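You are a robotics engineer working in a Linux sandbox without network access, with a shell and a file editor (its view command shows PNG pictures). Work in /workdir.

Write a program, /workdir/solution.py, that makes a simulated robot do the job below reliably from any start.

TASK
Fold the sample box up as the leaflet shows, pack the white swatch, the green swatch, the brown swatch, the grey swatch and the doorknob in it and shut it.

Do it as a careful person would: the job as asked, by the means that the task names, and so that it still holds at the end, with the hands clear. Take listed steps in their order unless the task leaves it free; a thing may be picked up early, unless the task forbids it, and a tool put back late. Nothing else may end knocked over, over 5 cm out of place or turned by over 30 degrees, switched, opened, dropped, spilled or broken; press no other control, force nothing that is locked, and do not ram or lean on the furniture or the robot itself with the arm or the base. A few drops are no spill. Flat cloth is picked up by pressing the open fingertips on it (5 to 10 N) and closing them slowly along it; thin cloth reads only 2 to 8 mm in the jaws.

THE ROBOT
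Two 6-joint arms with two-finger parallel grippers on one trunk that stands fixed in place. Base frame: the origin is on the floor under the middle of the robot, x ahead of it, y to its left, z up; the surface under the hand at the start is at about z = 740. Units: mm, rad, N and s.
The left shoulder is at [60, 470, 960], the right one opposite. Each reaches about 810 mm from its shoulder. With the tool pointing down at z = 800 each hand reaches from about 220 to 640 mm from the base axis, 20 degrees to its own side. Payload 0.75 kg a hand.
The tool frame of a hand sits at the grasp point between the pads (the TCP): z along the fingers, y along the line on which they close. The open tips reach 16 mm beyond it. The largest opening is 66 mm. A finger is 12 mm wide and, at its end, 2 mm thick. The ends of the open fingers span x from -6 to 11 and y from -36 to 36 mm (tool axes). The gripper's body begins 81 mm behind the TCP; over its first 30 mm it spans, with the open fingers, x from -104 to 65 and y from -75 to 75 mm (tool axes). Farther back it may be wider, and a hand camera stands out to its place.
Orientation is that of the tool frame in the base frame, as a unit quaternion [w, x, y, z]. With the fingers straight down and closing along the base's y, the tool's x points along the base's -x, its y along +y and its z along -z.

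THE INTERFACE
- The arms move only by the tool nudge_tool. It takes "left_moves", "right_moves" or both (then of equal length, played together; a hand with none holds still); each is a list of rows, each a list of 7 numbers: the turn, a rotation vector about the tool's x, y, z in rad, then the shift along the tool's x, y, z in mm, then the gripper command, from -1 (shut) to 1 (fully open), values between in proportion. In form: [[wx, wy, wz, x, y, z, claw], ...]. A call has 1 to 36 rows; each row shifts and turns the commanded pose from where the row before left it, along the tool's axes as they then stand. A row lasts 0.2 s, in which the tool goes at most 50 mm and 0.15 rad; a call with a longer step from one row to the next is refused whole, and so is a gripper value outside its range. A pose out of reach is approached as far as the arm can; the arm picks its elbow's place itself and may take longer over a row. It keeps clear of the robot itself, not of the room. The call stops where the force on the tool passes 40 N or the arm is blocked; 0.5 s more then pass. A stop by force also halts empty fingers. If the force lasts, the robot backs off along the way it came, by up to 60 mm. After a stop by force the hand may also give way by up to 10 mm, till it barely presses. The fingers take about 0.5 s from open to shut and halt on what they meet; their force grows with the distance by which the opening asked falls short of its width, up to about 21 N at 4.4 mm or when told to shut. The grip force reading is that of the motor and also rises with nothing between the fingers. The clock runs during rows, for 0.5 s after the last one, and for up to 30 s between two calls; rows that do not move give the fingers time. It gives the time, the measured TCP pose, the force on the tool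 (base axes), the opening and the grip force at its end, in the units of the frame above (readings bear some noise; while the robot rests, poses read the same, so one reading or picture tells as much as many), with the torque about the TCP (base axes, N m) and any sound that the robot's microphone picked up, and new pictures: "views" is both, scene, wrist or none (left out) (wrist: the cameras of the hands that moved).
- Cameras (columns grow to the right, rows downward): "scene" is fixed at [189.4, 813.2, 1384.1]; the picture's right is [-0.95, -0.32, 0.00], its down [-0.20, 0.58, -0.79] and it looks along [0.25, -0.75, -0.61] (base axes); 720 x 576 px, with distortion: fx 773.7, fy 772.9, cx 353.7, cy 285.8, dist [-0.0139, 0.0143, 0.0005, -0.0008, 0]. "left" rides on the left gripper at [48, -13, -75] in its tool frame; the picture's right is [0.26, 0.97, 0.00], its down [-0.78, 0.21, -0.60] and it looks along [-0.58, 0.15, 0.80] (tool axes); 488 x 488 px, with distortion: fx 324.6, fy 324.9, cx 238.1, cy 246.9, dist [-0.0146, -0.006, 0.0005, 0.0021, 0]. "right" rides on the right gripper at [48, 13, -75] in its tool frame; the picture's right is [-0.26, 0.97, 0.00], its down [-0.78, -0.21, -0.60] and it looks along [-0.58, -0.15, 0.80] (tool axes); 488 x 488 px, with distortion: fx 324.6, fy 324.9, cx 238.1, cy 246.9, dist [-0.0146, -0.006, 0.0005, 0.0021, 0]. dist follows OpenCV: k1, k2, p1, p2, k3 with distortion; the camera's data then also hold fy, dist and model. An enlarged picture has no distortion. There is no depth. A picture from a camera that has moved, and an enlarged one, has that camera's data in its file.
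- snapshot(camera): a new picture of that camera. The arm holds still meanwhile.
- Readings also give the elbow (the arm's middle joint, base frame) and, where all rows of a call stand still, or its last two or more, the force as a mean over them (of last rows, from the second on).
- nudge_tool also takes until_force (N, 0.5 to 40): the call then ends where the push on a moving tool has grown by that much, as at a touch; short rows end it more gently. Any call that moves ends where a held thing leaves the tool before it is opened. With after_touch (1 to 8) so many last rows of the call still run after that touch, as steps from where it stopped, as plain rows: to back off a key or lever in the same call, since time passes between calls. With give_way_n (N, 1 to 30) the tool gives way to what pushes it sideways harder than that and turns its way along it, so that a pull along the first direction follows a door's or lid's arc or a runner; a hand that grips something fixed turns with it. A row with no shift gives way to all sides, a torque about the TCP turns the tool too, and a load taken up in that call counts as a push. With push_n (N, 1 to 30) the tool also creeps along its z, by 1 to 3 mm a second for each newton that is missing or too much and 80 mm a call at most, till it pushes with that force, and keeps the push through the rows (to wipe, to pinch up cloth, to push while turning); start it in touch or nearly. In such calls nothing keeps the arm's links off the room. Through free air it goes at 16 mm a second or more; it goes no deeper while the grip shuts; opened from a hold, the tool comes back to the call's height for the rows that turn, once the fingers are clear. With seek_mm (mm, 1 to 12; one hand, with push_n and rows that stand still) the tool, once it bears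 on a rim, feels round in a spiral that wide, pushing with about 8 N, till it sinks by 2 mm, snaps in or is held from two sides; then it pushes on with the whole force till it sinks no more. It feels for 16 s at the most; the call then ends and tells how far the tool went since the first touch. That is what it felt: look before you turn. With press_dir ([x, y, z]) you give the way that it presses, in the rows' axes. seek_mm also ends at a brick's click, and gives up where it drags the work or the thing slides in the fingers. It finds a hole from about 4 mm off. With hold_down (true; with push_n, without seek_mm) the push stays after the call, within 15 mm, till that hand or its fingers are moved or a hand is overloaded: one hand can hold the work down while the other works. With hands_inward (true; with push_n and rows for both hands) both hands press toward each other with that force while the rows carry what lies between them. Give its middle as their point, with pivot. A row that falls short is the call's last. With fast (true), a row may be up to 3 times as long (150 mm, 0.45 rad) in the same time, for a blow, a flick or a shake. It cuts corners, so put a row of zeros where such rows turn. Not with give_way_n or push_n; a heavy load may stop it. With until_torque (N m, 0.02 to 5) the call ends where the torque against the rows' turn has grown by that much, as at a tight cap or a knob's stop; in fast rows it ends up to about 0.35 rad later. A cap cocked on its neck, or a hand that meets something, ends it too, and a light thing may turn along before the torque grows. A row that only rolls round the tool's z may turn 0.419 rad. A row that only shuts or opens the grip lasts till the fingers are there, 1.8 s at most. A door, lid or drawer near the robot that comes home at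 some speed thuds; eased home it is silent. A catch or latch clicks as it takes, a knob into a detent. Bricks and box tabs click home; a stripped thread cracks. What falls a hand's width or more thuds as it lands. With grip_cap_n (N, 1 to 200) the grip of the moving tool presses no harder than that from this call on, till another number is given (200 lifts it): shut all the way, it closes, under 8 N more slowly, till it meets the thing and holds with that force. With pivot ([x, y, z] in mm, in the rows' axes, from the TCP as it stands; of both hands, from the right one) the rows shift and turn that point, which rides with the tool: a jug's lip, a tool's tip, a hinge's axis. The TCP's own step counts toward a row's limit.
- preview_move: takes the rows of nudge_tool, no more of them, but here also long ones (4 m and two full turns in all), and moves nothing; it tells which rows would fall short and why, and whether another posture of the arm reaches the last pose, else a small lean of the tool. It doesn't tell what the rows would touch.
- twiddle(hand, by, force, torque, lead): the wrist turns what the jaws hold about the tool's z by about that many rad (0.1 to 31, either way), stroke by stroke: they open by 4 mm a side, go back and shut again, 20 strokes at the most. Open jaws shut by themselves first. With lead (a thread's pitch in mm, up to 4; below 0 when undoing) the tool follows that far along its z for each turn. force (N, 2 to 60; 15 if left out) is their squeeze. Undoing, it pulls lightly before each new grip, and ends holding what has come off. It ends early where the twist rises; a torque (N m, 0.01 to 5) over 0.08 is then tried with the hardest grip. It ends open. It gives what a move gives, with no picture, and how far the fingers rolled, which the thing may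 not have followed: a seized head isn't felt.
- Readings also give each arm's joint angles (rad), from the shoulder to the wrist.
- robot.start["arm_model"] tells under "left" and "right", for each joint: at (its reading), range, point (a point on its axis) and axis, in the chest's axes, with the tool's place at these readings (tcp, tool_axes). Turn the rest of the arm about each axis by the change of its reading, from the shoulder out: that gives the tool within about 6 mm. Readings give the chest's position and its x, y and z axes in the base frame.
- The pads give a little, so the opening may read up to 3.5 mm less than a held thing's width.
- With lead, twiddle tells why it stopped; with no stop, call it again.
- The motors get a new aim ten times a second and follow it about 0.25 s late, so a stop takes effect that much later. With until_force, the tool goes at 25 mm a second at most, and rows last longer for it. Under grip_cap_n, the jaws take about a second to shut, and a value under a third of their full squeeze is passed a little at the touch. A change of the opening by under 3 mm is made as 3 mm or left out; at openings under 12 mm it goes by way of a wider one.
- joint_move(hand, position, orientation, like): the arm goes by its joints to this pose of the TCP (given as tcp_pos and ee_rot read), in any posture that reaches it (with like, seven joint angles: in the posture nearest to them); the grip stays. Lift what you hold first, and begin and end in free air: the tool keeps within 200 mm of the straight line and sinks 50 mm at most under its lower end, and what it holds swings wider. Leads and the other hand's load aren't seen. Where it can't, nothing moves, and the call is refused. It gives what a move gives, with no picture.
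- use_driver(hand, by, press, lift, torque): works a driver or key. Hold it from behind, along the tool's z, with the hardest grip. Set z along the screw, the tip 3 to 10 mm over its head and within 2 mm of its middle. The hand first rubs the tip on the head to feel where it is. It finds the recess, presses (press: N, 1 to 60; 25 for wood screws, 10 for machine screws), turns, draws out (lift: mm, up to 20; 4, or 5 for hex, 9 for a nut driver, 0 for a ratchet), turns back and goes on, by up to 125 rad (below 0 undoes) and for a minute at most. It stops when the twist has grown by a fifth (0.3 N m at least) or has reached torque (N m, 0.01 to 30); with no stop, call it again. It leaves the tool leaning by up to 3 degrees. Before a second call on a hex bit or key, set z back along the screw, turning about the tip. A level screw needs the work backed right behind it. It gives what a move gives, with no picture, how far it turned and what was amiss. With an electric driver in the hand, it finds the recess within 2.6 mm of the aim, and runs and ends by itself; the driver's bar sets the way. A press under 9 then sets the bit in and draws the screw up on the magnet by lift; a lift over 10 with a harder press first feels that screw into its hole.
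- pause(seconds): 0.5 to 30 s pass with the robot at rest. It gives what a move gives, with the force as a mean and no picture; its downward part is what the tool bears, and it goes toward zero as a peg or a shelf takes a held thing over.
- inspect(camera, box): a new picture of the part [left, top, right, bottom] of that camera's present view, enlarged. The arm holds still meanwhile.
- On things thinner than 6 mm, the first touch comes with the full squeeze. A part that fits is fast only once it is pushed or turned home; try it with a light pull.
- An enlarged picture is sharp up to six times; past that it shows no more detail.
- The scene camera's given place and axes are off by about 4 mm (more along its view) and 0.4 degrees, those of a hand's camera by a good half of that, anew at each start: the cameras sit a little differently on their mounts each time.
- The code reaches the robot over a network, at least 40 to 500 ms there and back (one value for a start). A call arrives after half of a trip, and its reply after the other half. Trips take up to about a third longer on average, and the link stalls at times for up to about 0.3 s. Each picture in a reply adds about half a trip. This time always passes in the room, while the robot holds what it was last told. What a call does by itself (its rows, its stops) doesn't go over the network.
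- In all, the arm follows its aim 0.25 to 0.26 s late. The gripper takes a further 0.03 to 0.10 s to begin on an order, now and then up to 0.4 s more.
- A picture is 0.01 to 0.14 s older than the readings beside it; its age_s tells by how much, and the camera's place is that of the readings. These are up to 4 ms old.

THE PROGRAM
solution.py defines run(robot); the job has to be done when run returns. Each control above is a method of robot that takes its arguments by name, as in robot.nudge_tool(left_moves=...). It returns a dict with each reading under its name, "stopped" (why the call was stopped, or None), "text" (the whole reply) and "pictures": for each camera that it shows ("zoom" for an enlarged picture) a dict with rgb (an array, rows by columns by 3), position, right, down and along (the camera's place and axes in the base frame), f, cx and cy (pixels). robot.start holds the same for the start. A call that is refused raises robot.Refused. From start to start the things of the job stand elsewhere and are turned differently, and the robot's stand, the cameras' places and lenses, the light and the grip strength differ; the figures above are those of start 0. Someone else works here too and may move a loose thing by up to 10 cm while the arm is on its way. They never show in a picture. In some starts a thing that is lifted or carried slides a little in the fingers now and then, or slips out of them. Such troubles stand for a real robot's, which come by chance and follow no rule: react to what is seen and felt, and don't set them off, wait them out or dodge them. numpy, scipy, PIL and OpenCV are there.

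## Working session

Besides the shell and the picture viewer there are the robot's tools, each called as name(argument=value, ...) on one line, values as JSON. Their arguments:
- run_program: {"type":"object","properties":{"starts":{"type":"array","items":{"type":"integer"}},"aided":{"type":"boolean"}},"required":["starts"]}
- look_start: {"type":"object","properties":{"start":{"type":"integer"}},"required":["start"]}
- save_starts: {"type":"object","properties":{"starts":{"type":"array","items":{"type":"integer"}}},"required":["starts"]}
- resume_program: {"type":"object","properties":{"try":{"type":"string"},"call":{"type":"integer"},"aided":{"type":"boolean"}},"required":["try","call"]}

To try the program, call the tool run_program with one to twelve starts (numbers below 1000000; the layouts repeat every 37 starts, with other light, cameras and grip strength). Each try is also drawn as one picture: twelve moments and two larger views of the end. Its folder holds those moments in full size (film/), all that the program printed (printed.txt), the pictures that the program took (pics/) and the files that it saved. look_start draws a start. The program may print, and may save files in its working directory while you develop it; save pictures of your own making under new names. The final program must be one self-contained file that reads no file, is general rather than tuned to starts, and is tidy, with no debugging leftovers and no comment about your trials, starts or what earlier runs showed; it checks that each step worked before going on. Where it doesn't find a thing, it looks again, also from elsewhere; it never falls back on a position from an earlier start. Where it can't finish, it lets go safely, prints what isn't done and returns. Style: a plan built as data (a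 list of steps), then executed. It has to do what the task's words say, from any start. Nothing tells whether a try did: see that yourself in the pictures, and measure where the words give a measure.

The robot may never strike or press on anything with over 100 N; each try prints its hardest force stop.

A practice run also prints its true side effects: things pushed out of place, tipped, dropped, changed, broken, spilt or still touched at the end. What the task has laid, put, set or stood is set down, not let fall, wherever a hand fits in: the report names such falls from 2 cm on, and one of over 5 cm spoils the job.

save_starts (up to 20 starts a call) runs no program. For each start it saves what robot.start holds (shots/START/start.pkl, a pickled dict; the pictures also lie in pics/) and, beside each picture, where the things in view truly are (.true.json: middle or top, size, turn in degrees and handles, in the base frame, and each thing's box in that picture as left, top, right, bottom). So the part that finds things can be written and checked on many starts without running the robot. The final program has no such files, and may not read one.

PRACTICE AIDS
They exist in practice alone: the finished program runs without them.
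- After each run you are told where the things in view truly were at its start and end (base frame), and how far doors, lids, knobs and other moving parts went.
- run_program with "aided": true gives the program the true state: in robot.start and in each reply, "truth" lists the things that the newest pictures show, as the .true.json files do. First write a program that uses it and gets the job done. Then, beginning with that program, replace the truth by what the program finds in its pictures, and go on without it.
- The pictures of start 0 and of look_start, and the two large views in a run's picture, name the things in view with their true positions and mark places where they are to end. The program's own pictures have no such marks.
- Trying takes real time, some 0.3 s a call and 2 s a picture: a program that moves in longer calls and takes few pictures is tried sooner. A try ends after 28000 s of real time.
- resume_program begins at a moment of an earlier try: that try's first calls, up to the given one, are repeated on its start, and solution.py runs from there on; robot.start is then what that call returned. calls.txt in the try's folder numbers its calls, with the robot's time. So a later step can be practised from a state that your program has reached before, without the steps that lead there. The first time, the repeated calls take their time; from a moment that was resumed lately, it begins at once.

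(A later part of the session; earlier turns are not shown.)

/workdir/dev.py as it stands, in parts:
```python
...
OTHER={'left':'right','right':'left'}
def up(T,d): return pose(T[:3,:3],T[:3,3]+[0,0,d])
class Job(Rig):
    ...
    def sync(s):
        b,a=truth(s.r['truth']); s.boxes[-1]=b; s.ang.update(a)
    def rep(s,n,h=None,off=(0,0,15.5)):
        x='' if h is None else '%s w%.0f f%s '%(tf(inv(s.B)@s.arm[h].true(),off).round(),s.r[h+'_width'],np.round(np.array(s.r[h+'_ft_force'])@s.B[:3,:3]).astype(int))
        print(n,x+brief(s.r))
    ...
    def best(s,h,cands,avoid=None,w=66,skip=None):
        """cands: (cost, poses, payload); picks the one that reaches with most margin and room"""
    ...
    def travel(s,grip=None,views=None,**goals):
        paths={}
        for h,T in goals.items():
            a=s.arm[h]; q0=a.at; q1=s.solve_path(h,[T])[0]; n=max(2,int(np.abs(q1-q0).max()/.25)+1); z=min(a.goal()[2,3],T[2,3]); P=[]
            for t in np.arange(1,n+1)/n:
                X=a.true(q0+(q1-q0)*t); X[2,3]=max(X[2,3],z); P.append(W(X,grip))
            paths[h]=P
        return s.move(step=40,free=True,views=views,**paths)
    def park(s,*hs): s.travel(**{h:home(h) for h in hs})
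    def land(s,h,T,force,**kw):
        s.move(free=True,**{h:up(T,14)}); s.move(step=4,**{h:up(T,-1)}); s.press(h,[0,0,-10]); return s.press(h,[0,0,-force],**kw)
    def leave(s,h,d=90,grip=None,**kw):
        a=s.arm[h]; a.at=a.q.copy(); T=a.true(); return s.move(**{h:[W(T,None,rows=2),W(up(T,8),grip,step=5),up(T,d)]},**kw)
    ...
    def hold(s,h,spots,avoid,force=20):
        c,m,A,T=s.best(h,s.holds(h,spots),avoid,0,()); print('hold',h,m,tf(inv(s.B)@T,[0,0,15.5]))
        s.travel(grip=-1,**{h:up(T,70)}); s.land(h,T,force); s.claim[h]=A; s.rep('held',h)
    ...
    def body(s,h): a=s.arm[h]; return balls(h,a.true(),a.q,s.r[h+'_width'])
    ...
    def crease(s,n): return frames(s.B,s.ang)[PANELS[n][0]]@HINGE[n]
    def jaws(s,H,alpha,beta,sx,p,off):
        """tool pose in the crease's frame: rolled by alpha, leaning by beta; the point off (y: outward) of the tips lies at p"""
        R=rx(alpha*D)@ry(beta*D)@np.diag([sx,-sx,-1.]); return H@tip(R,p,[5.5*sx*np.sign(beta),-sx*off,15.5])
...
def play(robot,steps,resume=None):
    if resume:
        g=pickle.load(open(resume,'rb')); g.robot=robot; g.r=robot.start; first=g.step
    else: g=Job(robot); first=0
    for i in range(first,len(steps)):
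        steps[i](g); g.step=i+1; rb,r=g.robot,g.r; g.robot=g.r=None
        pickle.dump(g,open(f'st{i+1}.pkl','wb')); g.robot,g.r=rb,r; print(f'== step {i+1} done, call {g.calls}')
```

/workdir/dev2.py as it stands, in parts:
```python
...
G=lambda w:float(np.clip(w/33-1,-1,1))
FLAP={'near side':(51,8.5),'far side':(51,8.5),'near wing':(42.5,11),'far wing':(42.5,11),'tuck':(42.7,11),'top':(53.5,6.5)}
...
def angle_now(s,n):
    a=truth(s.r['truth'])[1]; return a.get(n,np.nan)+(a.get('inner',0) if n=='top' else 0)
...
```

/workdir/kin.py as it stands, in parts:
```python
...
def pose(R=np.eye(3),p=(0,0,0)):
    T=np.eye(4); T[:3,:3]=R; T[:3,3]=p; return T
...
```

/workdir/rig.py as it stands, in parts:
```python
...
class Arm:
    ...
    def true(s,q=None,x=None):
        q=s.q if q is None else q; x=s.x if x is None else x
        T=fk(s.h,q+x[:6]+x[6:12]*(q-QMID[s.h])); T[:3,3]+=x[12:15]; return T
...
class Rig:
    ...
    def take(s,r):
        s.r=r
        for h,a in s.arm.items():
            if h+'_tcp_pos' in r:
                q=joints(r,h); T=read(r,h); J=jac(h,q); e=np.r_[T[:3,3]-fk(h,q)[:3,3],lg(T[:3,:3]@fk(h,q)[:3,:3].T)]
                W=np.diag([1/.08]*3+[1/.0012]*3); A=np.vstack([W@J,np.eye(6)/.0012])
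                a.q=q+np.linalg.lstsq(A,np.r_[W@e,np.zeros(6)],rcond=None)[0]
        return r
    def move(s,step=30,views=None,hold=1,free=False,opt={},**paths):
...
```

View /tmp/a.png

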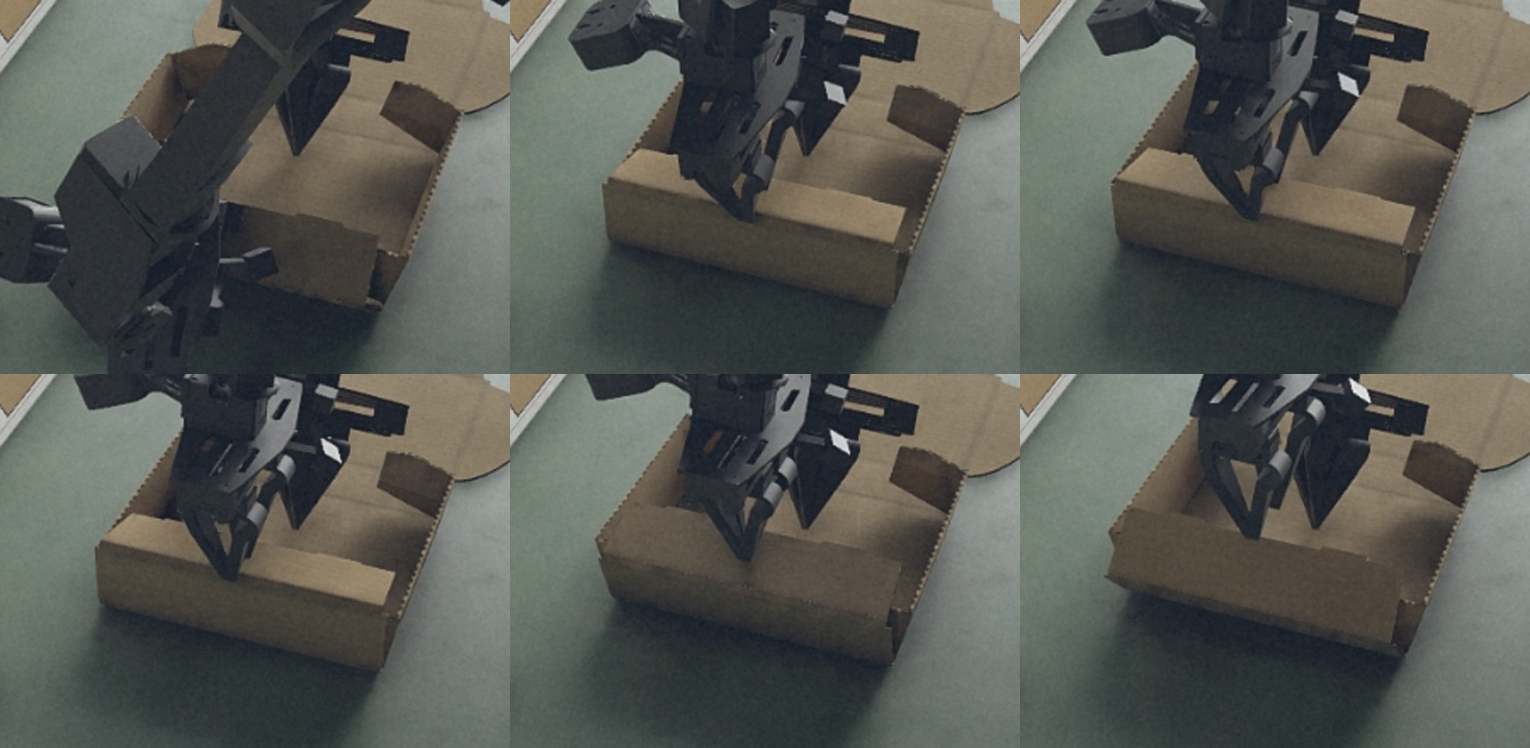

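```bash
cd /workdir && cat >> dev2.py <<'E'
def roll(s,h,holdspots,zt=26):
    def path(sx):
        H=s.crease('front'); f=lambda y,z:H[:3,:3]@[0,y,z]
        def key(y,z,al,w,F=(0,0)): return W(s.jaws(H,al,0,sx,[0,y,z],w/2),G(w),f(*F))
        def arc(V,s1,z,F):
            t=np.interp(V,[90,180],[20,80]); L=rx(90*D)@([0,51.2,0]+rx(t*D)@[0,6.8,0]+rx(V*D)@[0,s1,-1.5]); d=np.array([0,1.5,z])-L
            return key(1.5,z,min(0,np.arctan2(d[2],d[1])/D),np.linalg.norm(d),F)
        c=rx(s.ang['front']*D)@[0,55,-1.5]; y0=c[1]-(c[2]-14)+8
        return [[key(y0+45,59,-45,66),key(y0,14,-45,66)],[key(14,20,-45,66,(-4,1))],[key(1.5,zt,-42,66,(-7,0))],[arc(100,40,zt,(-5,-3))],[arc(120,40,zt,(-3,-5))],[arc(140,40,22,(0,-5))],[arc(160,40,18,(0,-4))],[arc(178,40,14,(0,-2))]]
    _,m,A,sx=s.best(h,[(0,[w.T for p in path(sx) for w in p],sx) for sx in(1,-1)],s.claim[OTHER[h]],50); print('roll',m,sx)
    s.hold(OTHER[h],holdspots,np.vstack([A,s.body(h)]),22)
    s.travel(grip=1,views='wrist',**{h:up(path(sx)[0][0].T,20)}); s.sync(); P=path(sx)
    for p in P: s.move(step=7,views='both',**{h:p}); s.rep(' roll %s'%tf(inv(s.B)@p[-1].T,[0,0,15.5]).round(),h)
    s.move(hold=3,views='both',opt=dict(grip_cap_n=200),**{h:W(None,-1,rows=3)}); s.rep(' squeezed',h); s.take(s.robot.pause(seconds=3)); s.rep(' held')
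    s.move(views='both',**{h:[W(None,.2,rows=3),up(P[-1][-1].T,80)]}); s.sync(); s.rep(' set')
E
cat > solution.py <<'E'
import sys; sys.path.insert(0,'/workdir')
from dev2 import *
def run(robot):
    play(robot,[0]*11+[
      lambda g:(g.park('left'),g.leave('right',50),g.claim.update(right=None),roll(g,'left',[(0,-30),(0,-45)])),
      ],'/workdir/runs/032_start0/st11.pkl')
E
```

```text
(no output)
```

resume_program(try="032_start0", call=187, aided=true)

```text
start 0: the program ran to its end; ended at 559 s after 20 calls; force stops 0; side effects: sample box is still touched; picture: runs/034_start0/film.png
truly, at the start (base frame, mm): sample box middle [403.0, 48.0, 741.0], turned 162.0 degrees; white swatch middle [587.0, 275.0, 749.0], turned 50.0 degrees; sample box inside top [402.0, 47.0, 743.0], turned 162.0 degrees; green swatch middle [374.0, 354.0, 749.0], turned -99.0 degrees; brown swatch middle [550.0, 411.0, 749.0], turned 48.0 degrees; grey swatch middle [320.0, -428.0, 749.0], turned -66.0 degrees; doorknob middle [465.0, -490.0, 751.0], turned -36.0 degrees; sample box back wall middle [367.0, -63.0, 741.0], turned to -0.0 degrees (shut 90.0, open 0.0); sample box right front ear middle [313.0, 200.0, 741.0], turned to -0.0 degrees (shut 90.0, open 0.0); sample box lid middle [333.0, -170.0, 741.0], turned to 0.0 degrees (shut 90.0, open 0.0); sample box right side middle [277.0, 89.0, 741.0], turned to 0.0 degrees (shut 90.0, open 0.0); sample box right back ear middle [241.0, -23.0, 741.0], turned to 0.0 degrees (shut 90.0, open 0.0); sample box right lid wing middle [216.0, -136.0, 741.0], turned to 0.0 degrees (shut 90.0, open 0.0); sample box front wall middle [439.0, 160.0, 741.0], turned to -0.0 degrees (shut 90.0, open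 0.0); sample box wall top middle [447.0, 187.0, 741.0], turned to -0.0 degrees (shut 90.0, open 0.0); sample box inner wall middle [456.0, 214.0, 741.0], turned to -0.0 degrees (shut 90.0, open 0.0)
truly, at the end (base frame, mm): sample box middle [403.0, 72.0, 741.0], turned 179.0 degrees; white swatch middle [587.0, 275.0, 749.0], turned 50.0 degrees; sample box inside top [403.0, 70.0, 743.0], turned 179.0 degrees; green swatch middle [374.0, 354.0, 749.0], turned -99.0 degrees; brown swatch middle [550.0, 411.0, 749.0], turned 48.0 degrees; grey swatch middle [320.0, -428.0, 749.0], turned -66.0 degrees; doorknob middle [465.0, -490.0, 751.0], turned -36.0 degrees; sample box inner wall middle [405.0, 187.0, 807.0], turned to 62.5 degrees (shut 90.0, open 0.0); sample box back wall middle [401.0, -45.0, 742.0], turned to 0.0 degrees (shut 90.0, open 0.0); sample box wall top middle [405.0, 198.0, 783.0], turned to 10.7 degrees (shut 90.0, open 0.0); sample box front wall middle [405.0, 180.0, 761.0], turned to 49.5 degrees (shut 90.0, open 0.0); sample box left back ear middle [489.0, -25.0, 774.0], turned to 74.5 degrees (shut 90.0, open 0.0); sample box right back ear middle [315.0, -22.0, 773.0], turned to 75.2 degrees (shut 90.0, open 0.0); sample box right front ear middle [319.0, 169.0, 773.0], turned to 75.7 degrees (shut 90.0, open 0.0); sample box left front ear middle [491.0, 166.0, 774.0], turned to 75.9 degrees (shut 90.0, open 0.0); sample box left side middle [517.0, 70.0, 766.0], turned to 72.8 degrees (shut 90.0, open 0.0)
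truly, parts that move: sample box back wall turns from 90 (shut) to 0 (open) degrees: -0 at the start, -0 to 0.1 on the way, 0 at the end; sample box right front ear turns from 90 (shut) to 0 (open) degrees: -0 at the start, -0 to 101.2 on the way, 75.7 at the end; sample box lid turns from 90 (shut) to 0 (open) degrees: 0 at the start, -0.2 to 0 on the way, -0.1 at the end; sample box right side turns from 90 (shut) to 0 (open) degrees: 0 at the start, 0 to 75.9 on the way, 75.9 at the end; sample box right back ear turns from 90 (shut) to 0 (open) degrees: 0 at the start, 0 to 75.2 on the way, 75.2 at the end; sample box right lid wing turns from 90 (shut) to 0 (open) degrees: 0 at the start, 0 to 0.2 on the way, 0.2 at the end; sample box front wall turns from 90 (shut) to 0 (open) degrees: -0 at the start, -0 to 91.8 on the way, 49.5 at the end; sample box wall top turns from 90 (shut) to 0 (open) degrees: -0 at the start, -0 to 13.4 on the way, 10.7 at the end
roll (28, 33, 60, 99) -1
hold right (17, 28, 41, 19) [ -0.  -45.    5.9]
held [  1. -43.   7.] w0 f[ 3  4 19] box[403, 73, 741] y-1 t0 fBE=74 nBE=75 fS=71 nS=74 F=35 fFE=76 nFE=76 I=63 T=13
 roll [  0. 106.  39.] [ -0. 106.  39.] w66 f[-5  3  4] box[403, 73, 741] y-1 t0 I=63 T=13 F=35 nFE=76 fBE=74 nBE=75 fS=71 nS=74 fW=0
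 roll [ 0. 82. 45.] [ 2. 85. 46.] w66 f[-4  7 -5] box[403, 73, 741] y-1 t0 I=63 T=13 F=61 nFE=79 fBE=74 nBE=75 fS=70 nS=74
 roll [ 0. 68. 50.] [ 3. 73. 49.] w66 f[-1  7 -6] box[403, 73, 741] y-1 t0 I=63 T=12 F=83 fFE=94 nFE=88 fBE=74 nBE=75 fS=69 nS=74
 roll [ 0. 71. 40.] [ 3. 68. 48.] w61 f[-7  8 12] box[403, 72, 741] y-1 t0 I=70 T=6 F=90 fFE=104 nFE=98 fBE=74 nBE=75 fS=71 nS=74
 roll [ 0. 72. 33.] [ 3. 65. 43.] w55 f[-3  4 15] box[403, 72, 741] y-1 t0 I=75 T=6 F=92 fFE=109 nFE=101 fBE=74 nBE=75 fS=73 nS=76
 roll [ 0. 76. 25.] [ 3. 69. 38.] w50 f[-6  5 20] box[403, 72, 741] y-1 t0 I=79 T=6 F=88 fFE=104 nFE=95 fBE=74 nBE=75 fS=73 nS=76
 roll [ 0. 82. 20.] [ 3. 83. 21.] w41 f[-6  7  8] box[403, 72, 741] y-1 t0 F=74 I=81 T=10 fFE=87 nFE=85 fBE=74 nBE=75 fS=74
 roll [ 0. 87. 16.] [ 3. 85. 21.] w41 f[ 7 -5  1] box[403, 72, 741] y-1 t0 F=72 I=82 T=10 fFE=84 nFE=84 fBE=74 nBE=75 fS=74
 squeezed [ 3. 86. 21.] w40 f[-4  3 -5] box[403, 72, 742] y-1 t0 F=72 I=82 T=10 fFE=84 nFE=84 fBE=74 nBE=75 fS=74
 held box[403, 72, 742] y-1 t0 F=72 I=82 T=10 fFE=84 nFE=84 fBE=74 nBE=75 fS=74
 set box[403, 72, 741] y-1 t0 I=62 T=11 F=50 fBE=74 nBE=75 nFE=76 fFE=76 fS=73
== step 12 done, call 207
```

```bash
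cd /workdir && ls runs/034_start0/pics | tr '\n' ' '; python3 - <<'E'
import cv2,numpy as np,glob
ims=[]
for f in sorted(glob.glob('runs/034_start0/pics/*_scene.png'))[1:9]:
    m=cv2.imread(f)[220:420,220:470]; m=cv2.resize(m,None,fx=1.6,fy=1.6,interpolation=cv2.INTER_CUBIC); w=cv2.resize(cv2.imread(f.replace('scene','left')),(400,400),interpolation=cv2.INTER_AREA); ims.append(np.vstack([m,w[:300]]))
cv2.imwrite('/tmp/a.png',np.vstack([np.hstack(ims[:4]),np.hstack(ims[4:])]))
E
```

```text
236_left.json 236_left.png 245_left.json 245_left.png 247_left.json 247_left.png 247_scene.json 247_scene.png 248_left.json 248_left.png 248_scene.json 248_scene.png 249_left.json 249_left.png 249_scene.json 249_scene.png 250_left.json 250_left.png 250_scene.json 250_scene.png 251_left.json 251_left.png 251_scene.json 251_scene.png 252_left.json 252_left.png 252_scene.json 252_scene.png 253_left.json 253_left.png 253_scene.json 253_scene.png 254_left.json 254_left.png 254_scene.json 254_scene.png 255_left.json 255_left.png 255_scene.json 255_scene.png 257_left.json 257_left.png 257_scene.json 257_scene.png 
```

View /tmp/a.png

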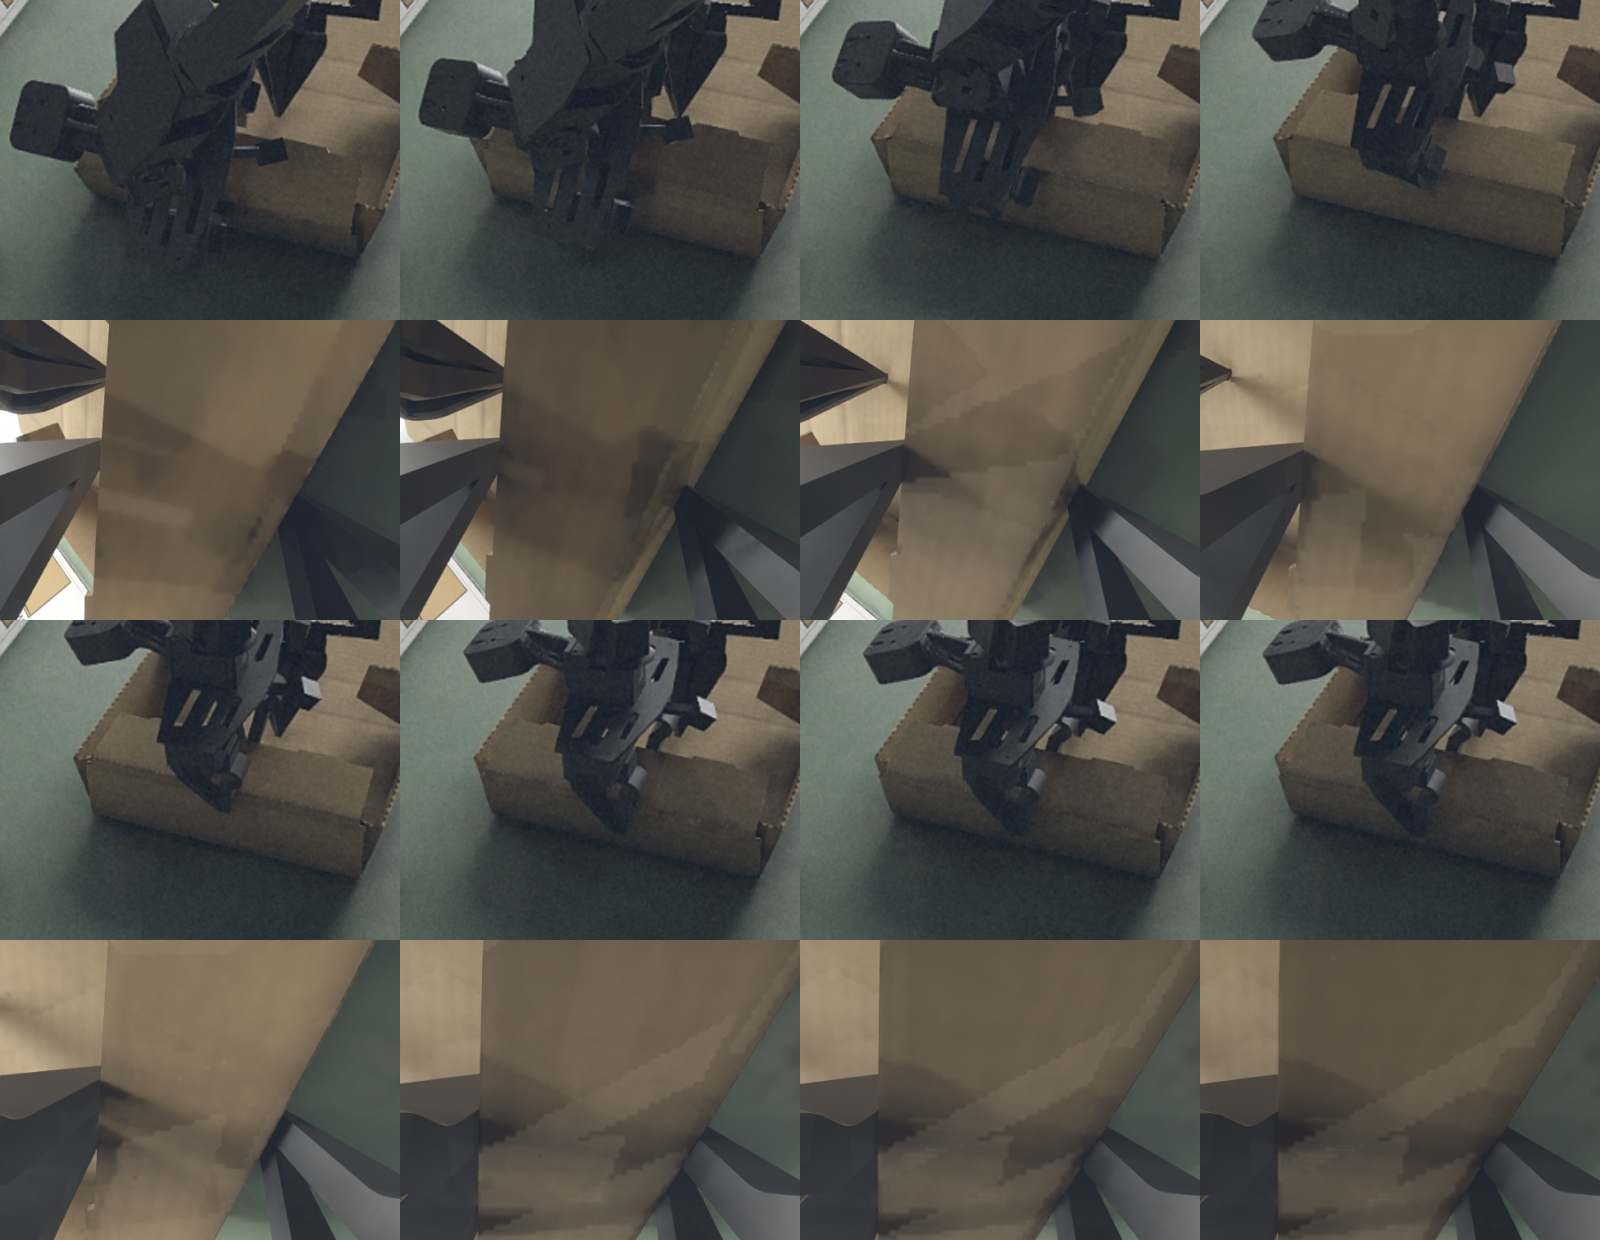

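```bash
cd /workdir
cat >> dev2.py <<'E'
def bend(s,h,n,spots,targets,al=42,wait=5):
    r=FLAP[n][0]; d=r*.8; arm=s.arm[h]; crease=lambda:s.crease(n)
    def width(th): t=(180-th)*D; return (d*np.sin(t)+1.5)/np.sin(t+al*D)
    def path(k):
        P=[s.jaws(crease(),a,k[1],k[2],[k[0],-d,1.5],-w/2) for a,w in((3,66),(20,66),(al,66),(al,10))]
        return [up(P[0],60)]+P
    _,m,A,k=s.best(h,[(i*.3+abs(beta)*.5,path((x,beta,sx)),(x,beta,sx)) for i,x in enumerate(spots) for beta in (0,6,-6) for sx in(1,-1)],s.claim[OTHER[h]])
    x,beta,sx=k; P=path(k); s.travel(grip=1,views='wrist',**{h:P[0]}); s.sync(); P=path(k); H=crease(); print('bend',n,m,k)
    s.land(h,P[1],20)
    def seat():
        T=inv(H)@arm.true(); p=tf(T,[5.5*sx*np.sign(beta),sx*s.r[h+'_width']/2,15.5]); return p,np.arctan2(-sx*T[2,1],-sx*T[1,1])/D
    def at(H,a,w): return s.jaws(H,a,beta,sx,[x,-d,1],-w/2)
    p,_=seat(); H=H@pose(p=[p[0]-x,p[1]+d,p[2]-1]); print(' landed',p)
    s.move(step=8,opt=dict(grip_cap_n=200),**{h:[W(at(H,a,66),1,DOWN*18) for a in np.linspace(10,al,4)]})
    for th in targets:
        s.move(step=4,hold=2,views='both',**{h:[W(at(H,al,width(t)),G(width(t)-2),DOWN*(16+(t-90)*.12)) for t in np.linspace(100,th,4)]}); p,a=seat()
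        f=np.array(s.r[h+'_ft_force'])@H[:3,:3]; w=s.r[h+'_width']; g=s.r[h+'_finger_force']
        s.take(s.robot.pause(seconds=wait)); a2=angle_now(s,n)
        s.move(step=6,views='wrist',**{h:[W(at(H,al,66),1,DOWN*14),W(at(H,10,66),1,DOWN*14)]}); s.sync()
        print('  to %d: w%.1f/%.1f g%.0f al%.0f tip%s f%s th %.0f set %.0f'%(th,w,width(th),g,a,p[1:],f[1:].round(),a2,s.ang[n]))
        if th!=targets[-1]: s.move(step=8,**{h:W(at(H,al,66),1,DOWN*16)})
    s.leave(h,80); s.rep('done')
E
cat > solution.py <<'E'
import sys; sys.path.insert(0,'/workdir')
from dev2 import *
def run(robot):
    play(robot,[0]*3+[
      lambda g:(g.park('left','right'),g.claim.update(right=None,left=None),bend(g,'right','near side',(0,-20,20),(140,150,160,170))),
      ],'/workdir/runs/025_start0/st3.pkl')
E
grep -n "fold\|lambda" runs/025_start0/solution.py runs/029_start0/solution.py | cut -c1-260
```

```text
runs/025_start0/solution.py:5:      lambda g:g.shift('left','near side',np.array([420,55,0.])),
runs/025_start0/solution.py:6:      lambda g:fold(g,'left','top',[0,-15,15],seq=(48,90,131),holds=(3,3,6)),
runs/025_start0/solution.py:7:      lambda g:(g.park('left'),fold(g,'right','near wing',[-240,-260,-220])),
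runs/025_start0/solution.py:8:      lambda g:fold(g,'right','tuck',[0,-20,20]),
runs/025_start0/solution.py:9:      lambda g:(g.park('right'),g.shift('left','near side',np.array([350,70,0.]))),
runs/025_start0/solution.py:10:      lambda g:fold(g,'left','far side',[-30,-50,-70]),
runs/025_start0/solution.py:11:      lambda g:(g.park('left'),fold(g,'right','far wing',[240,260,220]),g.park('right')),
runs/029_start0/solution.py:6:      lambda g:(ear2(g,'left','near front ear',LID),g.park('left'),g.free('right')),
runs/029_start0/solution.py:7:      lambda g:(ear2(g,'right','near back ear',FL),g.park('right'),g.free('left')),
runs/029_start0/solution.py:8:      lambda g:(g.shift('left','near side',np.array([395,70,10*D])),fold(g,'left','far side',[-50,-70])),
runs/029_start0/solution.py:9:      lambda g:(ear2(g,'left','far front ear',LID),g.park('left'),g.free('right')),
runs/029_start0/solution.py:10:      lambda g:(g.shift('left','near side',np.array([400,10,-15*D])),g.park('left'),ear2(g,'right','far back ear',FL),g.park('right'),g.free('left')),
runs/029_start0/solution.py:11:      lambda g:(g.shift('left','near side',np.array([410,30,0])),fold(g,'left','top',[0,-15,15])),
runs/029_start0/solution.py:12:      lambda g:front_lift(g,'left'),
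runs/029_start0/solution.py:13:      lambda g:fork(g,'left',LID),
```

resume_program(try="025_start0", call=40, aided=true)

```text
start 0: the program crashed; ended at 121 s after 1 calls; force stops 0; side effects: none; picture: runs/035_start0/film.png
truly, at the start (base frame, mm): sample box middle [403.0, 48.0, 741.0], turned 162.0 degrees; white swatch middle [587.0, 275.0, 749.0], turned 50.0 degrees; sample box inside top [402.0, 47.0, 743.0], turned 162.0 degrees; green swatch middle [374.0, 354.0, 749.0], turned -99.0 degrees; brown swatch middle [550.0, 411.0, 749.0], turned 48.0 degrees; grey swatch middle [320.0, -428.0, 749.0], turned -66.0 degrees; doorknob middle [465.0, -490.0, 751.0], turned -36.0 degrees; sample box back wall middle [367.0, -63.0, 741.0], turned to -0.0 degrees (shut 90.0, open 0.0); sample box right front ear middle [313.0, 200.0, 741.0], turned to -0.0 degrees (shut 90.0, open 0.0); sample box lid middle [333.0, -170.0, 741.0], turned to 0.0 degrees (shut 90.0, open 0.0); sample box right side middle [277.0, 89.0, 741.0], turned to 0.0 degrees (shut 90.0, open 0.0); sample box right back ear middle [241.0, -23.0, 741.0], turned to 0.0 degrees (shut 90.0, open 0.0); sample box right lid wing middle [216.0, -136.0, 741.0], turned to 0.0 degrees (shut 90.0, open 0.0); sample box front wall middle [439.0, 160.0, 741.0], turned to -0.0 degrees (shut 90.0, open 0.0); sample box wall top middle [447.0, 187.0, 741.0], turned to -0.0 degrees (shut 90.0, open 0.0); sample box inner wall middle [456.0, 214.0, 741.0], turned to -0.0 degrees (shut 90.0, open 0.0)
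truly, at the end (base frame, mm): sample box middle [420.0, 52.0, 742.0], turned 179.0 degrees; white swatch middle [587.0, 275.0, 749.0], turned 50.0 degrees; sample box inside top [420.0, 50.0, 743.0], turned 179.0 degrees; green swatch middle [374.0, 354.0, 749.0], turned -99.0 degrees; brown swatch middle [550.0, 411.0, 749.0], turned 48.0 degrees; grey swatch middle [320.0, -428.0, 749.0], turned -66.0 degrees; doorknob middle [465.0, -490.0, 751.0], turned -36.0 degrees; sample box right front ear middle [309.0, 171.0, 766.0], turned to -0.1 degrees (shut 90.0, open 0.0); sample box lid flap middle [416.0, -285.0, 742.0], turned to 0.0 degrees (shut 90.0, open 0.0); sample box right lid wing middle [295.0, -179.0, 742.0], turned to 0.1 degrees (shut 90.0, open 0.0); sample box inner wall middle [422.0, 227.0, 742.0], turned to -0.0 degrees (shut 90.0, open 0.0); sample box wall top middle [421.0, 198.0, 742.0], turned to 0.0 degrees (shut 90.0, open 0.0); sample box lid middle [417.0, -177.0, 741.0], turned to 0.2 degrees (shut 90.0, open 0.0); sample box front wall middle [421.0, 169.0, 742.0], turned to 0.2 degrees (shut 90.0, open 0.0); sample box right back ear middle [307.0, -63.0, 767.0], turned to -0.1 degrees (shut 90.0, open 0.0); sample box right side middle [308.0, 53.0, 767.0], turned to 78.3 degrees (shut 90.0, open 0.0)
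truly, parts that move: sample box back wall turns from 90 (shut) to 0 (open) degrees: -0 at the start, -0.3 to -0 on the way, -0.3 at the end; sample box right front ear turns from 90 (shut) to 0 (open) degrees: -0 at the start, -0.1 to -0 on the way, -0.1 at the end; sample box lid turns from 90 (shut) to 0 (open) degrees: 0 at the start, 0 to 0.2 on the way, 0.2 at the end; sample box right side turns from 90 (shut) to 0 (open) degrees: 0 at the start, 0 to 78.3 on the way, 78.3 at the end; sample box right back ear turns from 90 (shut) to 0 (open) degrees: 0 at the start, -0.1 to 0 on the way, -0.1 at the end; sample box right lid wing turns from 90 (shut) to 0 (open) degrees: 0 at the start, 0 to 0.1 on the way, 0.1 at the end; sample box front wall turns from 90 (shut) to 0 (open) degrees: -0 at the start, -0 to 0.2 on the way, 0.2 at the end; sample box wall top turns from 90 (shut) to 0 (open) degrees: -0 at the start, -0 to -0 on the way, 0 at the end
Traceback (most recent call last):
  File "solution.py", line 4, in run
    play(robot,[0]*3+[
    ~~~~^^^^^^^^^^^^^^
  File "/workdir/dev.py", line 152, in play
    steps[i](g); g.step=i+1; rb,r=g.robot,g.r; g.robot=g.r=None
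    ~~~~~~~~^^^
  File "solution.py", line 5, in <lambda>
    lambda g:(g.park('left','right'),g.claim.update(right=None,left=None),bend(g,'right','near side',(0,-20,20),(140,150,160,170))),
                                                                          ~~~~^^^^^^^^^^^^^^^^^^^^^^^^^^^^^^^^^^^^^^^^^^^^^^^^^^^^
  File "/workdir/dev2.py", line 146, in bend
    _,m,A,k=s.best(h,[(i*.3+abs(beta)*.5,path((x,beta,sx)),(x,beta,sx)) for i,x in enumerate(spots) for beta in (0,6,-6) for sx in(1,-1)],s.claim[OTHER[h]])
            ~~~~~~^^^^^^^^^^^^^^^^^^^^^^^^^^^^^^^^^^^^^^^^^^^^^^^^^^^^^^^^^^^^^^^^^^^^^^^^^^^^^^^^^^^^^^^^^^^^^^^^^^^^^^^^^^^^^^^^^^^^^^^^^^^^^^^^^^^^^^^^^^
  File "/workdir/dev.py", line 38, in best
    if not out: raise RuntimeError(h+' cannot reach')
                ^^^^^^^^^^^^^^^^^^^^^^^^^^^^^^^^^^^^^
RuntimeError: right cannot reach
```

```bash
cd /workdir && sed -i "s/bend(g,'right','near side',(0,-20,20)/bend(g,'left','near side',(0,-20,20,40,-40)/" solution.py
```

```text
(no output)
```

resume_program(try="025_start0", call=40, aided=true)

```text
start 0: the program ran to its end; ended at 195 s after 24 calls; force stops 0; side effects: none; picture: runs/036_start0/film.png
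truly, at the start (base frame, mm): sample box middle [403.0, 48.0, 741.0], turned 162.0 degrees; white swatch middle [587.0, 275.0, 749.0], turned 50.0 degrees; sample box inside top [402.0, 47.0, 743.0], turned 162.0 degrees; green swatch middle [374.0, 354.0, 749.0], turned -99.0 degrees; brown swatch middle [550.0, 411.0, 749.0], turned 48.0 degrees; grey swatch middle [320.0, -428.0, 749.0], turned -66.0 degrees; doorknob middle [465.0, -490.0, 751.0], turned -36.0 degrees; sample box back wall middle [367.0, -63.0, 741.0], turned to -0.0 degrees (shut 90.0, open 0.0); sample box right front ear middle [313.0, 200.0, 741.0], turned to -0.0 degrees (shut 90.0, open 0.0); sample box lid middle [333.0, -170.0, 741.0], turned to 0.0 degrees (shut 90.0, open 0.0); sample box right side middle [277.0, 89.0, 741.0], turned to 0.0 degrees (shut 90.0, open 0.0); sample box right back ear middle [241.0, -23.0, 741.0], turned to 0.0 degrees (shut 90.0, open 0.0); sample box right lid wing middle [216.0, -136.0, 741.0], turned to 0.0 degrees (shut 90.0, open 0.0); sample box front wall middle [439.0, 160.0, 741.0], turned to -0.0 degrees (shut 90.0, open 0.0); sample box wall top middle [447.0, 187.0, 741.0], turned to -0.0 degrees (shut 90.0, open 0.0); sample box inner wall middle [456.0, 214.0, 741.0], turned to -0.0 degrees (shut 90.0, open 0.0)
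truly, at the end (base frame, mm): sample box middle [453.0, 41.0, 742.0], turned 177.0 degrees; white swatch middle [587.0, 275.0, 749.0], turned 50.0 degrees; sample box inside top [453.0, 40.0, 743.0], turned 177.0 degrees; green swatch middle [374.0, 354.0, 749.0], turned -99.0 degrees; brown swatch middle [550.0, 411.0, 749.0], turned 48.0 degrees; grey swatch middle [320.0, -428.0, 749.0], turned -66.0 degrees; doorknob middle [465.0, -490.0, 751.0], turned -36.0 degrees; sample box right side middle [343.0, 48.0, 767.0], turned to 80.5 degrees (shut 90.0, open 0.0); sample box right front ear middle [349.0, 165.0, 767.0], turned to -1.1 degrees (shut 90.0, open 0.0); sample box right back ear middle [336.0, -69.0, 767.0], turned to -1.1 degrees (shut 90.0, open 0.0); sample box front wall middle [460.0, 158.0, 742.0], turned to 0.1 degrees (shut 90.0, open 0.0); sample box wall top middle [462.0, 187.0, 742.0], turned to -0.0 degrees (shut 90.0, open 0.0); sample box inner wall middle [463.0, 216.0, 742.0], turned to -0.0 degrees (shut 90.0, open 0.0); sample box back wall middle [447.0, -76.0, 741.0], turned to -0.0 degrees (shut 90.0, open 0.0); sample box lid flap middle [434.0, -295.0, 742.0], turned to 0.0 degrees (shut 90.0, open 0.0); sample box right lid wing middle [318.0, -184.0, 742.0], turned to 0.1 degrees (shut 90.0, open 0.0)
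truly, parts that move: sample box back wall turns from 90 (shut) to 0 (open) degrees: -0 at the start, -0.3 to -0 on the way, -0 at the end; sample box right front ear turns from 90 (shut) to 0 (open) degrees: -0 at the start, -3.1 to -0 on the way, -1.1 at the end; sample box lid turns from 90 (shut) to 0 (open) degrees: 0 at the start, 0 to 0.2 on the way, 0.2 at the end; sample box right side turns from 90 (shut) to 0 (open) degrees: 0 at the start, 0 to 135.4 on the way, 80.5 at the end; sample box right back ear turns from 90 (shut) to 0 (open) degrees: 0 at the start, -3.1 to 0 on the way, -1.1 at the end; sample box right lid wing turns from 90 (shut) to 0 (open) degrees: 0 at the start, 0 to 0.1 on the way, 0.1 at the end; sample box front wall turns from 90 (shut) to 0 (open) degrees: -0 at the start, -0 to 0.2 on the way, 0.1 at the end; sample box wall top turns from 90 (shut) to 0 (open) degrees: -0 at the start, -0 to -0 on the way, -0 at the end
bend near side (3, -2, 60, 99) (40, 0, 1)
 landed [ 40.7 -41.2  -0.8]
  to 140: w24.4/28.0 g0 al42 tip[-35.5   1.1] f[13. 24.] th 135 set 80
  to 150: w18.9/23.0 g0 al42 tip[-32.8   0.9] f[13. 26.] th 134 set 80
  to 160: w14.0/17.5 g1 al43 tip[-32.1   1. ] f[13. 26.] th 135 set 80
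STOP stopped in row 11 (left hand): the held thing left the tool; the commanded pose is now the
  to 170: w6.9/10.9 g0 al43 tip[-32.    1.1] f[ 9. 20.] th 127 set 80
done box[453, 41, 742] y-3 t0 nS=80 nFE=-1 nBE=-1
== step 4 done, call 64
```

```bash
cd /workdir && grep -n "^fold\|th 1[2-9][0-9]\|=1[3-9][0-9]" runs/0{19,2,3}*/printed.txt | cut -c1-170 | tail -n 60
```

```text
runs/019_start0/printed.txt:9:pushed [-40.  40.  12.] w66 f[-13   5  10] box[413, 43, 741] y-19 t0 nS=136 nFE=-2 nBE=-2
runs/019_start0/printed.txt:11: held box[413, 43, 741] y-19 t0 nS=137 nFE=-5 nBE=-4
runs/022_start0/printed.txt:1:fold near side (2, -9, 60) (40, 0, 1) reach 413
runs/022_start0/printed.txt:8:  131: shut w18/28 up w2/6 al46/46 tip[-6.3  0.8] f[ 5. 28.] g13 th 134 134 set 79
runs/022_start0/printed.txt:16:fold top (10, -9, 60) (-15, 0, 1) reach 404
runs/022_start0/printed.txt:23:fold near wing (18, -10, 60) (-240, 0, -1) reach 352
runs/022_start0/printed.txt:34:fold tuck (16, -9, 60) (20, 0, 1) reach 377
runs/022_start0/printed.txt:41:  131: shut w32/43 up w2/9 al45/46 tip[-10.    2.2] f[10. 26.] g13 th 129 129 set 76
runs/022_start0/printed.txt:49:fold far side (17, -9, 60) (-70, 0, -1) reach 536
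runs/022_start0/printed.txt:56:fold far wing (21, -9, 60) (240, 0, -1) reach 511
runs/025_start0/printed.txt:6:fold top (7, -9, 60) (-15, 0, 1) reach 425
runs/025_start0/printed.txt:15:fold near wing (15, -9, 60) (-240, 0, 1) reach 360
runs/025_start0/printed.txt:24:fold tuck (14, -9, 60) (20, 0, 1) reach 395
runs/025_start0/printed.txt:38:fold far side (17, -9, 60) (-70, 0, -1) reach 537
runs/025_start0/printed.txt:46:fold far wing (21, -9, 60) (240, 0, 1) reach 510
runs/026_start0/printed.txt:1:fold top (7, -9, 60) (-15, 0, 1) reach 425 back 0.0
runs/026_start0/printed.txt:6:  131 d-0: shut w36/39 up w3/0 al45 tip[-6.8 -0.2] f[15. 21.] g12 th 138 set 83
runs/026_start0/printed.txt:9:fold near wing (14, -10, 60) (-240, 0, -1) reach 370 back 0.0
runs/026_start0/printed.txt:12:  131 d9: shut w43/46 up w4/7 al46 tip[-10.    1.9] f[14. 30.] g4 th 139 set 82
runs/026_start0/printed.txt:15:fold tuck (14, -9, 60) (20, 0, 1) reach 390 back 0.0
runs/026_start0/printed.txt:20:  131 d2: shut w24/29 up w2/2 al45 tip[-12.1   0.1] f[ 7. 20.] g12 th 129 set 74
runs/026_start0/printed.txt:28:fold far side (15, -9, 60) (-70, 0, -1) reach 545 back 0.8
runs/027_start0/printed.txt:1:fold far side (15, -9, 60) (-70, 0, -1) reach 545 back 0.8
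runs/027_start0/printed.txt:6:  131 d1: shut w33/38 up w16/1 al46 tip[-13.    2.2] f[ 2. 33.] g10 th 120 set 68
runs/027_start0/printed.txt:7:  131 d2: shut w14/18 up w2/2 al46 tip[-14.    1.8] f[-3. 31.] g13 th 132 set 78
runs/027_start0/printed.txt:10:fold far wing (23, -9, 60) (240, 0, -1) reach 484 back 0.8
runs/028_start0/printed.txt:6:fold far wing (20, -9, 60) (240, 0, 1) reach 484 back 0.8
runs/028_start0/printed.txt:11:  131 d0: shut w11/15 up w9/1 al45 tip[-9.1  1.7] f[ 6. 25.] g11 th 120 set 71
runs/028_start0/printed.txt:12:  131 d0: shut w8/12 up w9/1 al46 tip[-9.5  1.6] f[ 4. 26.] g10 th 120 set 71
runs/029_start0/printed.txt:5: turned [-74.  62.  14.] w2 f[-7 10  2] box[419, 53, 742] y0 t0 nFE=130 nS=90
runs/029_start0/printed.txt:12: turned [-73. -59.  15.] w2 f[0 0 4] box[419, 53, 741] y-1 t0 nBE=130 nS=88 nFE=76
runs/029_start0/printed.txt:19:fold far side (14, -9, 60) (-70, 0, -1) reach 551 back 0.7
runs/029_start0/printed.txt:23:  131 d10: shut w53/54 up w5/8 al46 tip[-4.6  2.1] f[-2.  1.] g3 th 128 set 73
runs/029_start0/printed.txt:30: turned [77. 63. 16.] w2 f[-8 11  2] box[391, 65, 742] y11 t0 fFE=130 fS=90 F=1 nBE=75
runs/029_start0/printed.txt:48:fold top (4, -9, 60) (-15, 0, 1) reach 430 back 0.0
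runs/029_start0/printed.txt:51:  131 d8: shut w54/54 up w8/7 al46 tip[-6.8  0.9] f[16. 24.] g11 th 149 set 85
runs/036_start0/printed.txt:3:  to 140: w24.4/28.0 g0 al42 tip[-35.5   1.1] f[13. 24.] th 135 set 80
runs/036_start0/printed.txt:4:  to 150: w18.9/23.0 g0 al42 tip[-32.8   0.9] f[13. 26.] th 134 set 80
runs/036_start0/printed.txt:5:  to 160: w14.0/17.5 g1 al43 tip[-32.1   1. ] f[13. 26.] th 135 set 80
runs/036_start0/printed.txt:7:  to 170: w6.9/10.9 g0 al43 tip[-32.    1.1] f[ 9. 20.] th 127 set 80
```

```bash
cd /workdir && sed -n 1,8p runs/026_start0/printed.txt; sed -n 48,54p runs/029_start0/printed.txt; sed -n 16,22p runs/022_start0/printed.txt;  sed -n 6,14p runs/025_start0/printed.txt; sed -n 1,46p runs/029_start0/printed.txt | cut -c1-150
```

```text
fold top (7, -9, 60) (-15, 0, 1) reach 425 back 0.0
  48 d5: shut w58/59 up w55/56 al42 tip[-6.6  1.2] f[14. 28.] g6 th 48 set 14
  64 d5: shut w55/57 up w52/53 al46 tip[-5.3  1.3] f[15. 29.] g6 th 65 set 25
STOP stopped in row 20 (left hand): the force on the tool passed its limit at 40 N (the readings are from after the
  131 d5: shut w50/52 up w43/4 al47 tip[-3.3  4.5] f[-7.  2.] g8 th 82 set 40
  131 d-0: shut w36/39 up w3/0 al45 tip[-6.8 -0.2] f[15. 21.] g12 th 138 set 83
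done box[422, 54, 742] y-1 t0 I=13 T=70 nS=78
== step 4 done, call 62
fold top (4, -9, 60) (-15, 0, 1) reach 430 back 0.0
  48 d5: shut w58/59 up w55/56 al41 tip[-6.6  1.1] f[14. 25.] g6 th 48 set 15
  64 d7: shut w57/58 up w52/54 al45 tip[-7.   1.5] f[15. 27.] g6 th 67 set 27
  131 d8: shut w54/54 up w8/7 al46 tip[-6.8  0.9] f[16. 24.] g11 th 149 set 85
done box[414, 22, 742] y0 t0 I=71 T=14 nFE=76 fFE=76 nS=76 fS=73
== step 9 done, call 169
Traceback (most recent call last):
fold top (10, -9, 60) (-15, 0, 1) reach 404
  bal -0.92 tip [-15.3  -5.3  -0.7] al -2.3
  bal 0.51 tip [-15.5  -4.8  -0.5] al -2.7
  bal -1.04 tip [-15.3  -4.8  -0.7] al -2.3
  20: shut w57/58 up w57/58 al16/15 tip[-4.9  0.9] f[10. 26.] g11 th 20 21 set 0
done box[395, 52, 742] y0 t0 T=1 nS=78
== step 4 done, call 52
fold top (7, -9, 60) (-15, 0, 1) reach 425
  tip [-15.4  -4.8  -1. ] al -2.4
STOP stopped in row 2 (left hand): the force on the tool passed its limit at 41 N (the readings are from after the 
  48: shut w58/58 up w54/56 al41/42 tip[-5.   1.4] f[13. 32.] g6 th 50 50 set 17 box -3.0
  90: shut w44/54 up w29/39 al45/46 tip[-6.8  0.9] f[10. 23.] g0 th 12 12 set 12 box -5.0
STOP stopped in row 22 (left hand): the force on the tool passed its limit at 40 N (the readings are from after the
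  131: shut w55/56 up w48/4 al46/46 tip[-6.2  2.5] f[-5.  1.] g6 th 64 62 set 25 box -13.0
done box[420, 43, 742] y0 t0 I=21 T=6 F=-1 nS=78
== step 4 done, call 58
ear near front ear (33, 45, 60) -1
hold right (31, 34, 76) [   0. -200.    4.]
held [  -0. -201.    7.] w0 f[ 0 -1 14] box[420, 52, 742] y-1 t0 nS=78
 pinched [-108.  131.   14.] w2 f[-1  1  4] box[419, 53, 742] y0 t0 nFE=-1 nS=89
 turned [-74.  62.  14.] w2 f[-7 10  2] box[419, 53, 742] y0 t0 nFE=130 nS=90
 set box[419, 53, 742] y0 t0 nFE=76 nS=79
== step 4 done, call 55
ear near back ear (18, 45, 60) -1
hold left (27, 31, 45) [  0.  115.    3.3]
held [ -1. 116.   1.] w0 f[-1  1 15] box[419, 53, 742] y0 t0 nFE=76 nS=79
 pinched [-106. -130.   14.] w2 f[3 3 5] box[419, 53, 741] y-1 t0 nBE=-1 nFE=76 nS=88
 turned [-73. -59.  15.] w2 f[0 0 4] box[419, 53, 741] y-1 t0 nBE=130 nS=88 nFE=76
 set box[419, 53, 742] y-1 t0 nBE=76 nFE=76 nS=79
== step 5 done, call 69
shift (30, 22, 60)
pinched [-110.  -20.   26.] w2 f[ 5 -9  0] box[420, 52, 742] y0 t0 nS=79 nBE=76 nFE=76
moved [-128.  -24.   27.] w2 f[-4 10  1] box[397, 68, 742] y10 t0 nS=79 nBE=76 nFE=76 B=-0
shifted box[397, 68, 742] y10 t0 nS=79 nBE=76 nFE=76
fold far side (14, -9, 60) (-70, 0, -1) reach 551 back 0.7
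  25 d10: shut w61/61 up w59/60 al18 tip[-9.4  2.1] f[11. 20.] g6 th 25 set 8
  57 d9: shut w60/59 up w53/55 al41 tip[-8.4  2.4] f[ 4. 27.] g6 th 58 set 28
STOP stopped in row 27 (left hand): the held thing left the tool; the commanded pose is now the measured one
  131 d10: shut w53/54 up w5/8 al46 tip[-4.6  2.1] f[-2.  1.] g3 th 128 set 73
done box[391, 65, 742] y11 t0 fFE=-1 fS=73 F=1 nFE=76 nS=79
== step 6 done, call 102
ear far front ear (24, 45, 60) 1
hold right (28, 34, 130) [  -0. -200.    4.]
held [   0. -200.    7.] w0 f[ 0  1 14] box[391, 65, 742] y11 t0 fFE=-1 fS=73 nBE=75
 pinched [108. 128.  16.] w2 f[ 3 -3  5] box[391, 65, 742] y11 t0 F=1 fS=90
 turned [77. 63. 16.] w2 f[-8 11  2] box[391, 65, 742] y11 t0 fFE=130 fS=90 F=1 nBE=75
 set box[391, 65, 742] y11 t0 fFE=76 fS=72 nBE=75
== step 7 done, call 116
shift (29, 18, 60)
pinched [-110.  -20.   26.] w2 f[-3 10  2] box[391, 65, 742] y11 t0 nS=79 nBE=75 nFE=76 fS=72
moved [-109.  -25.   29.] w2 f[  2 -11  -4] box[401, 11, 743] y-14 t1 nS=78 nBE=75 nFE=76 fS=72
shifted box[401, 11, 742] y-14 t0 nS=78 nBE=75 nFE=76 fS=72
ear far back ear (12, 45, 60) 1
hold left (30, 34, 61) [  0. 115.   4.]
held [ -1. 116.   2.] w0 f[-2  1 12] box[401, 12, 742] y-14 t0 nFE=76 fFE=76 nS=78 fS=72 nBE=75
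 pinched [ 107. -130.   15.] w2 f[-6 -9  2] box[401, 12, 742] y-14 t0 nFE=76 fFE=76 fW=0 fS=89
 turned [ 72. -57.  15.] w2 f[ -8 -13   1] box[401, 12, 742] y-14 t0 fBE=128 fS=89 nFE=76 fFE=76 nS=78
 set box[401, 12, 742] y-14 t0 fBE=75 nFE=76 fFE=76 fS=73 nS=78
== step 8 done, call 136
shift (30, 22, 60)
pinched [-112.    1.   24.] w2 f[-3  4  3] box[401, 13, 741] y-14 t0 nS=77 nBE=75 nFE=75 fFE=76 fBE=75
moved [-103.   -7.   26.] w2 f[-6  9  2] box[411, 29, 743] y0 t1 nS=76 nBE=75 nFE=75 B=-0 fFE=76 fBE=75
```

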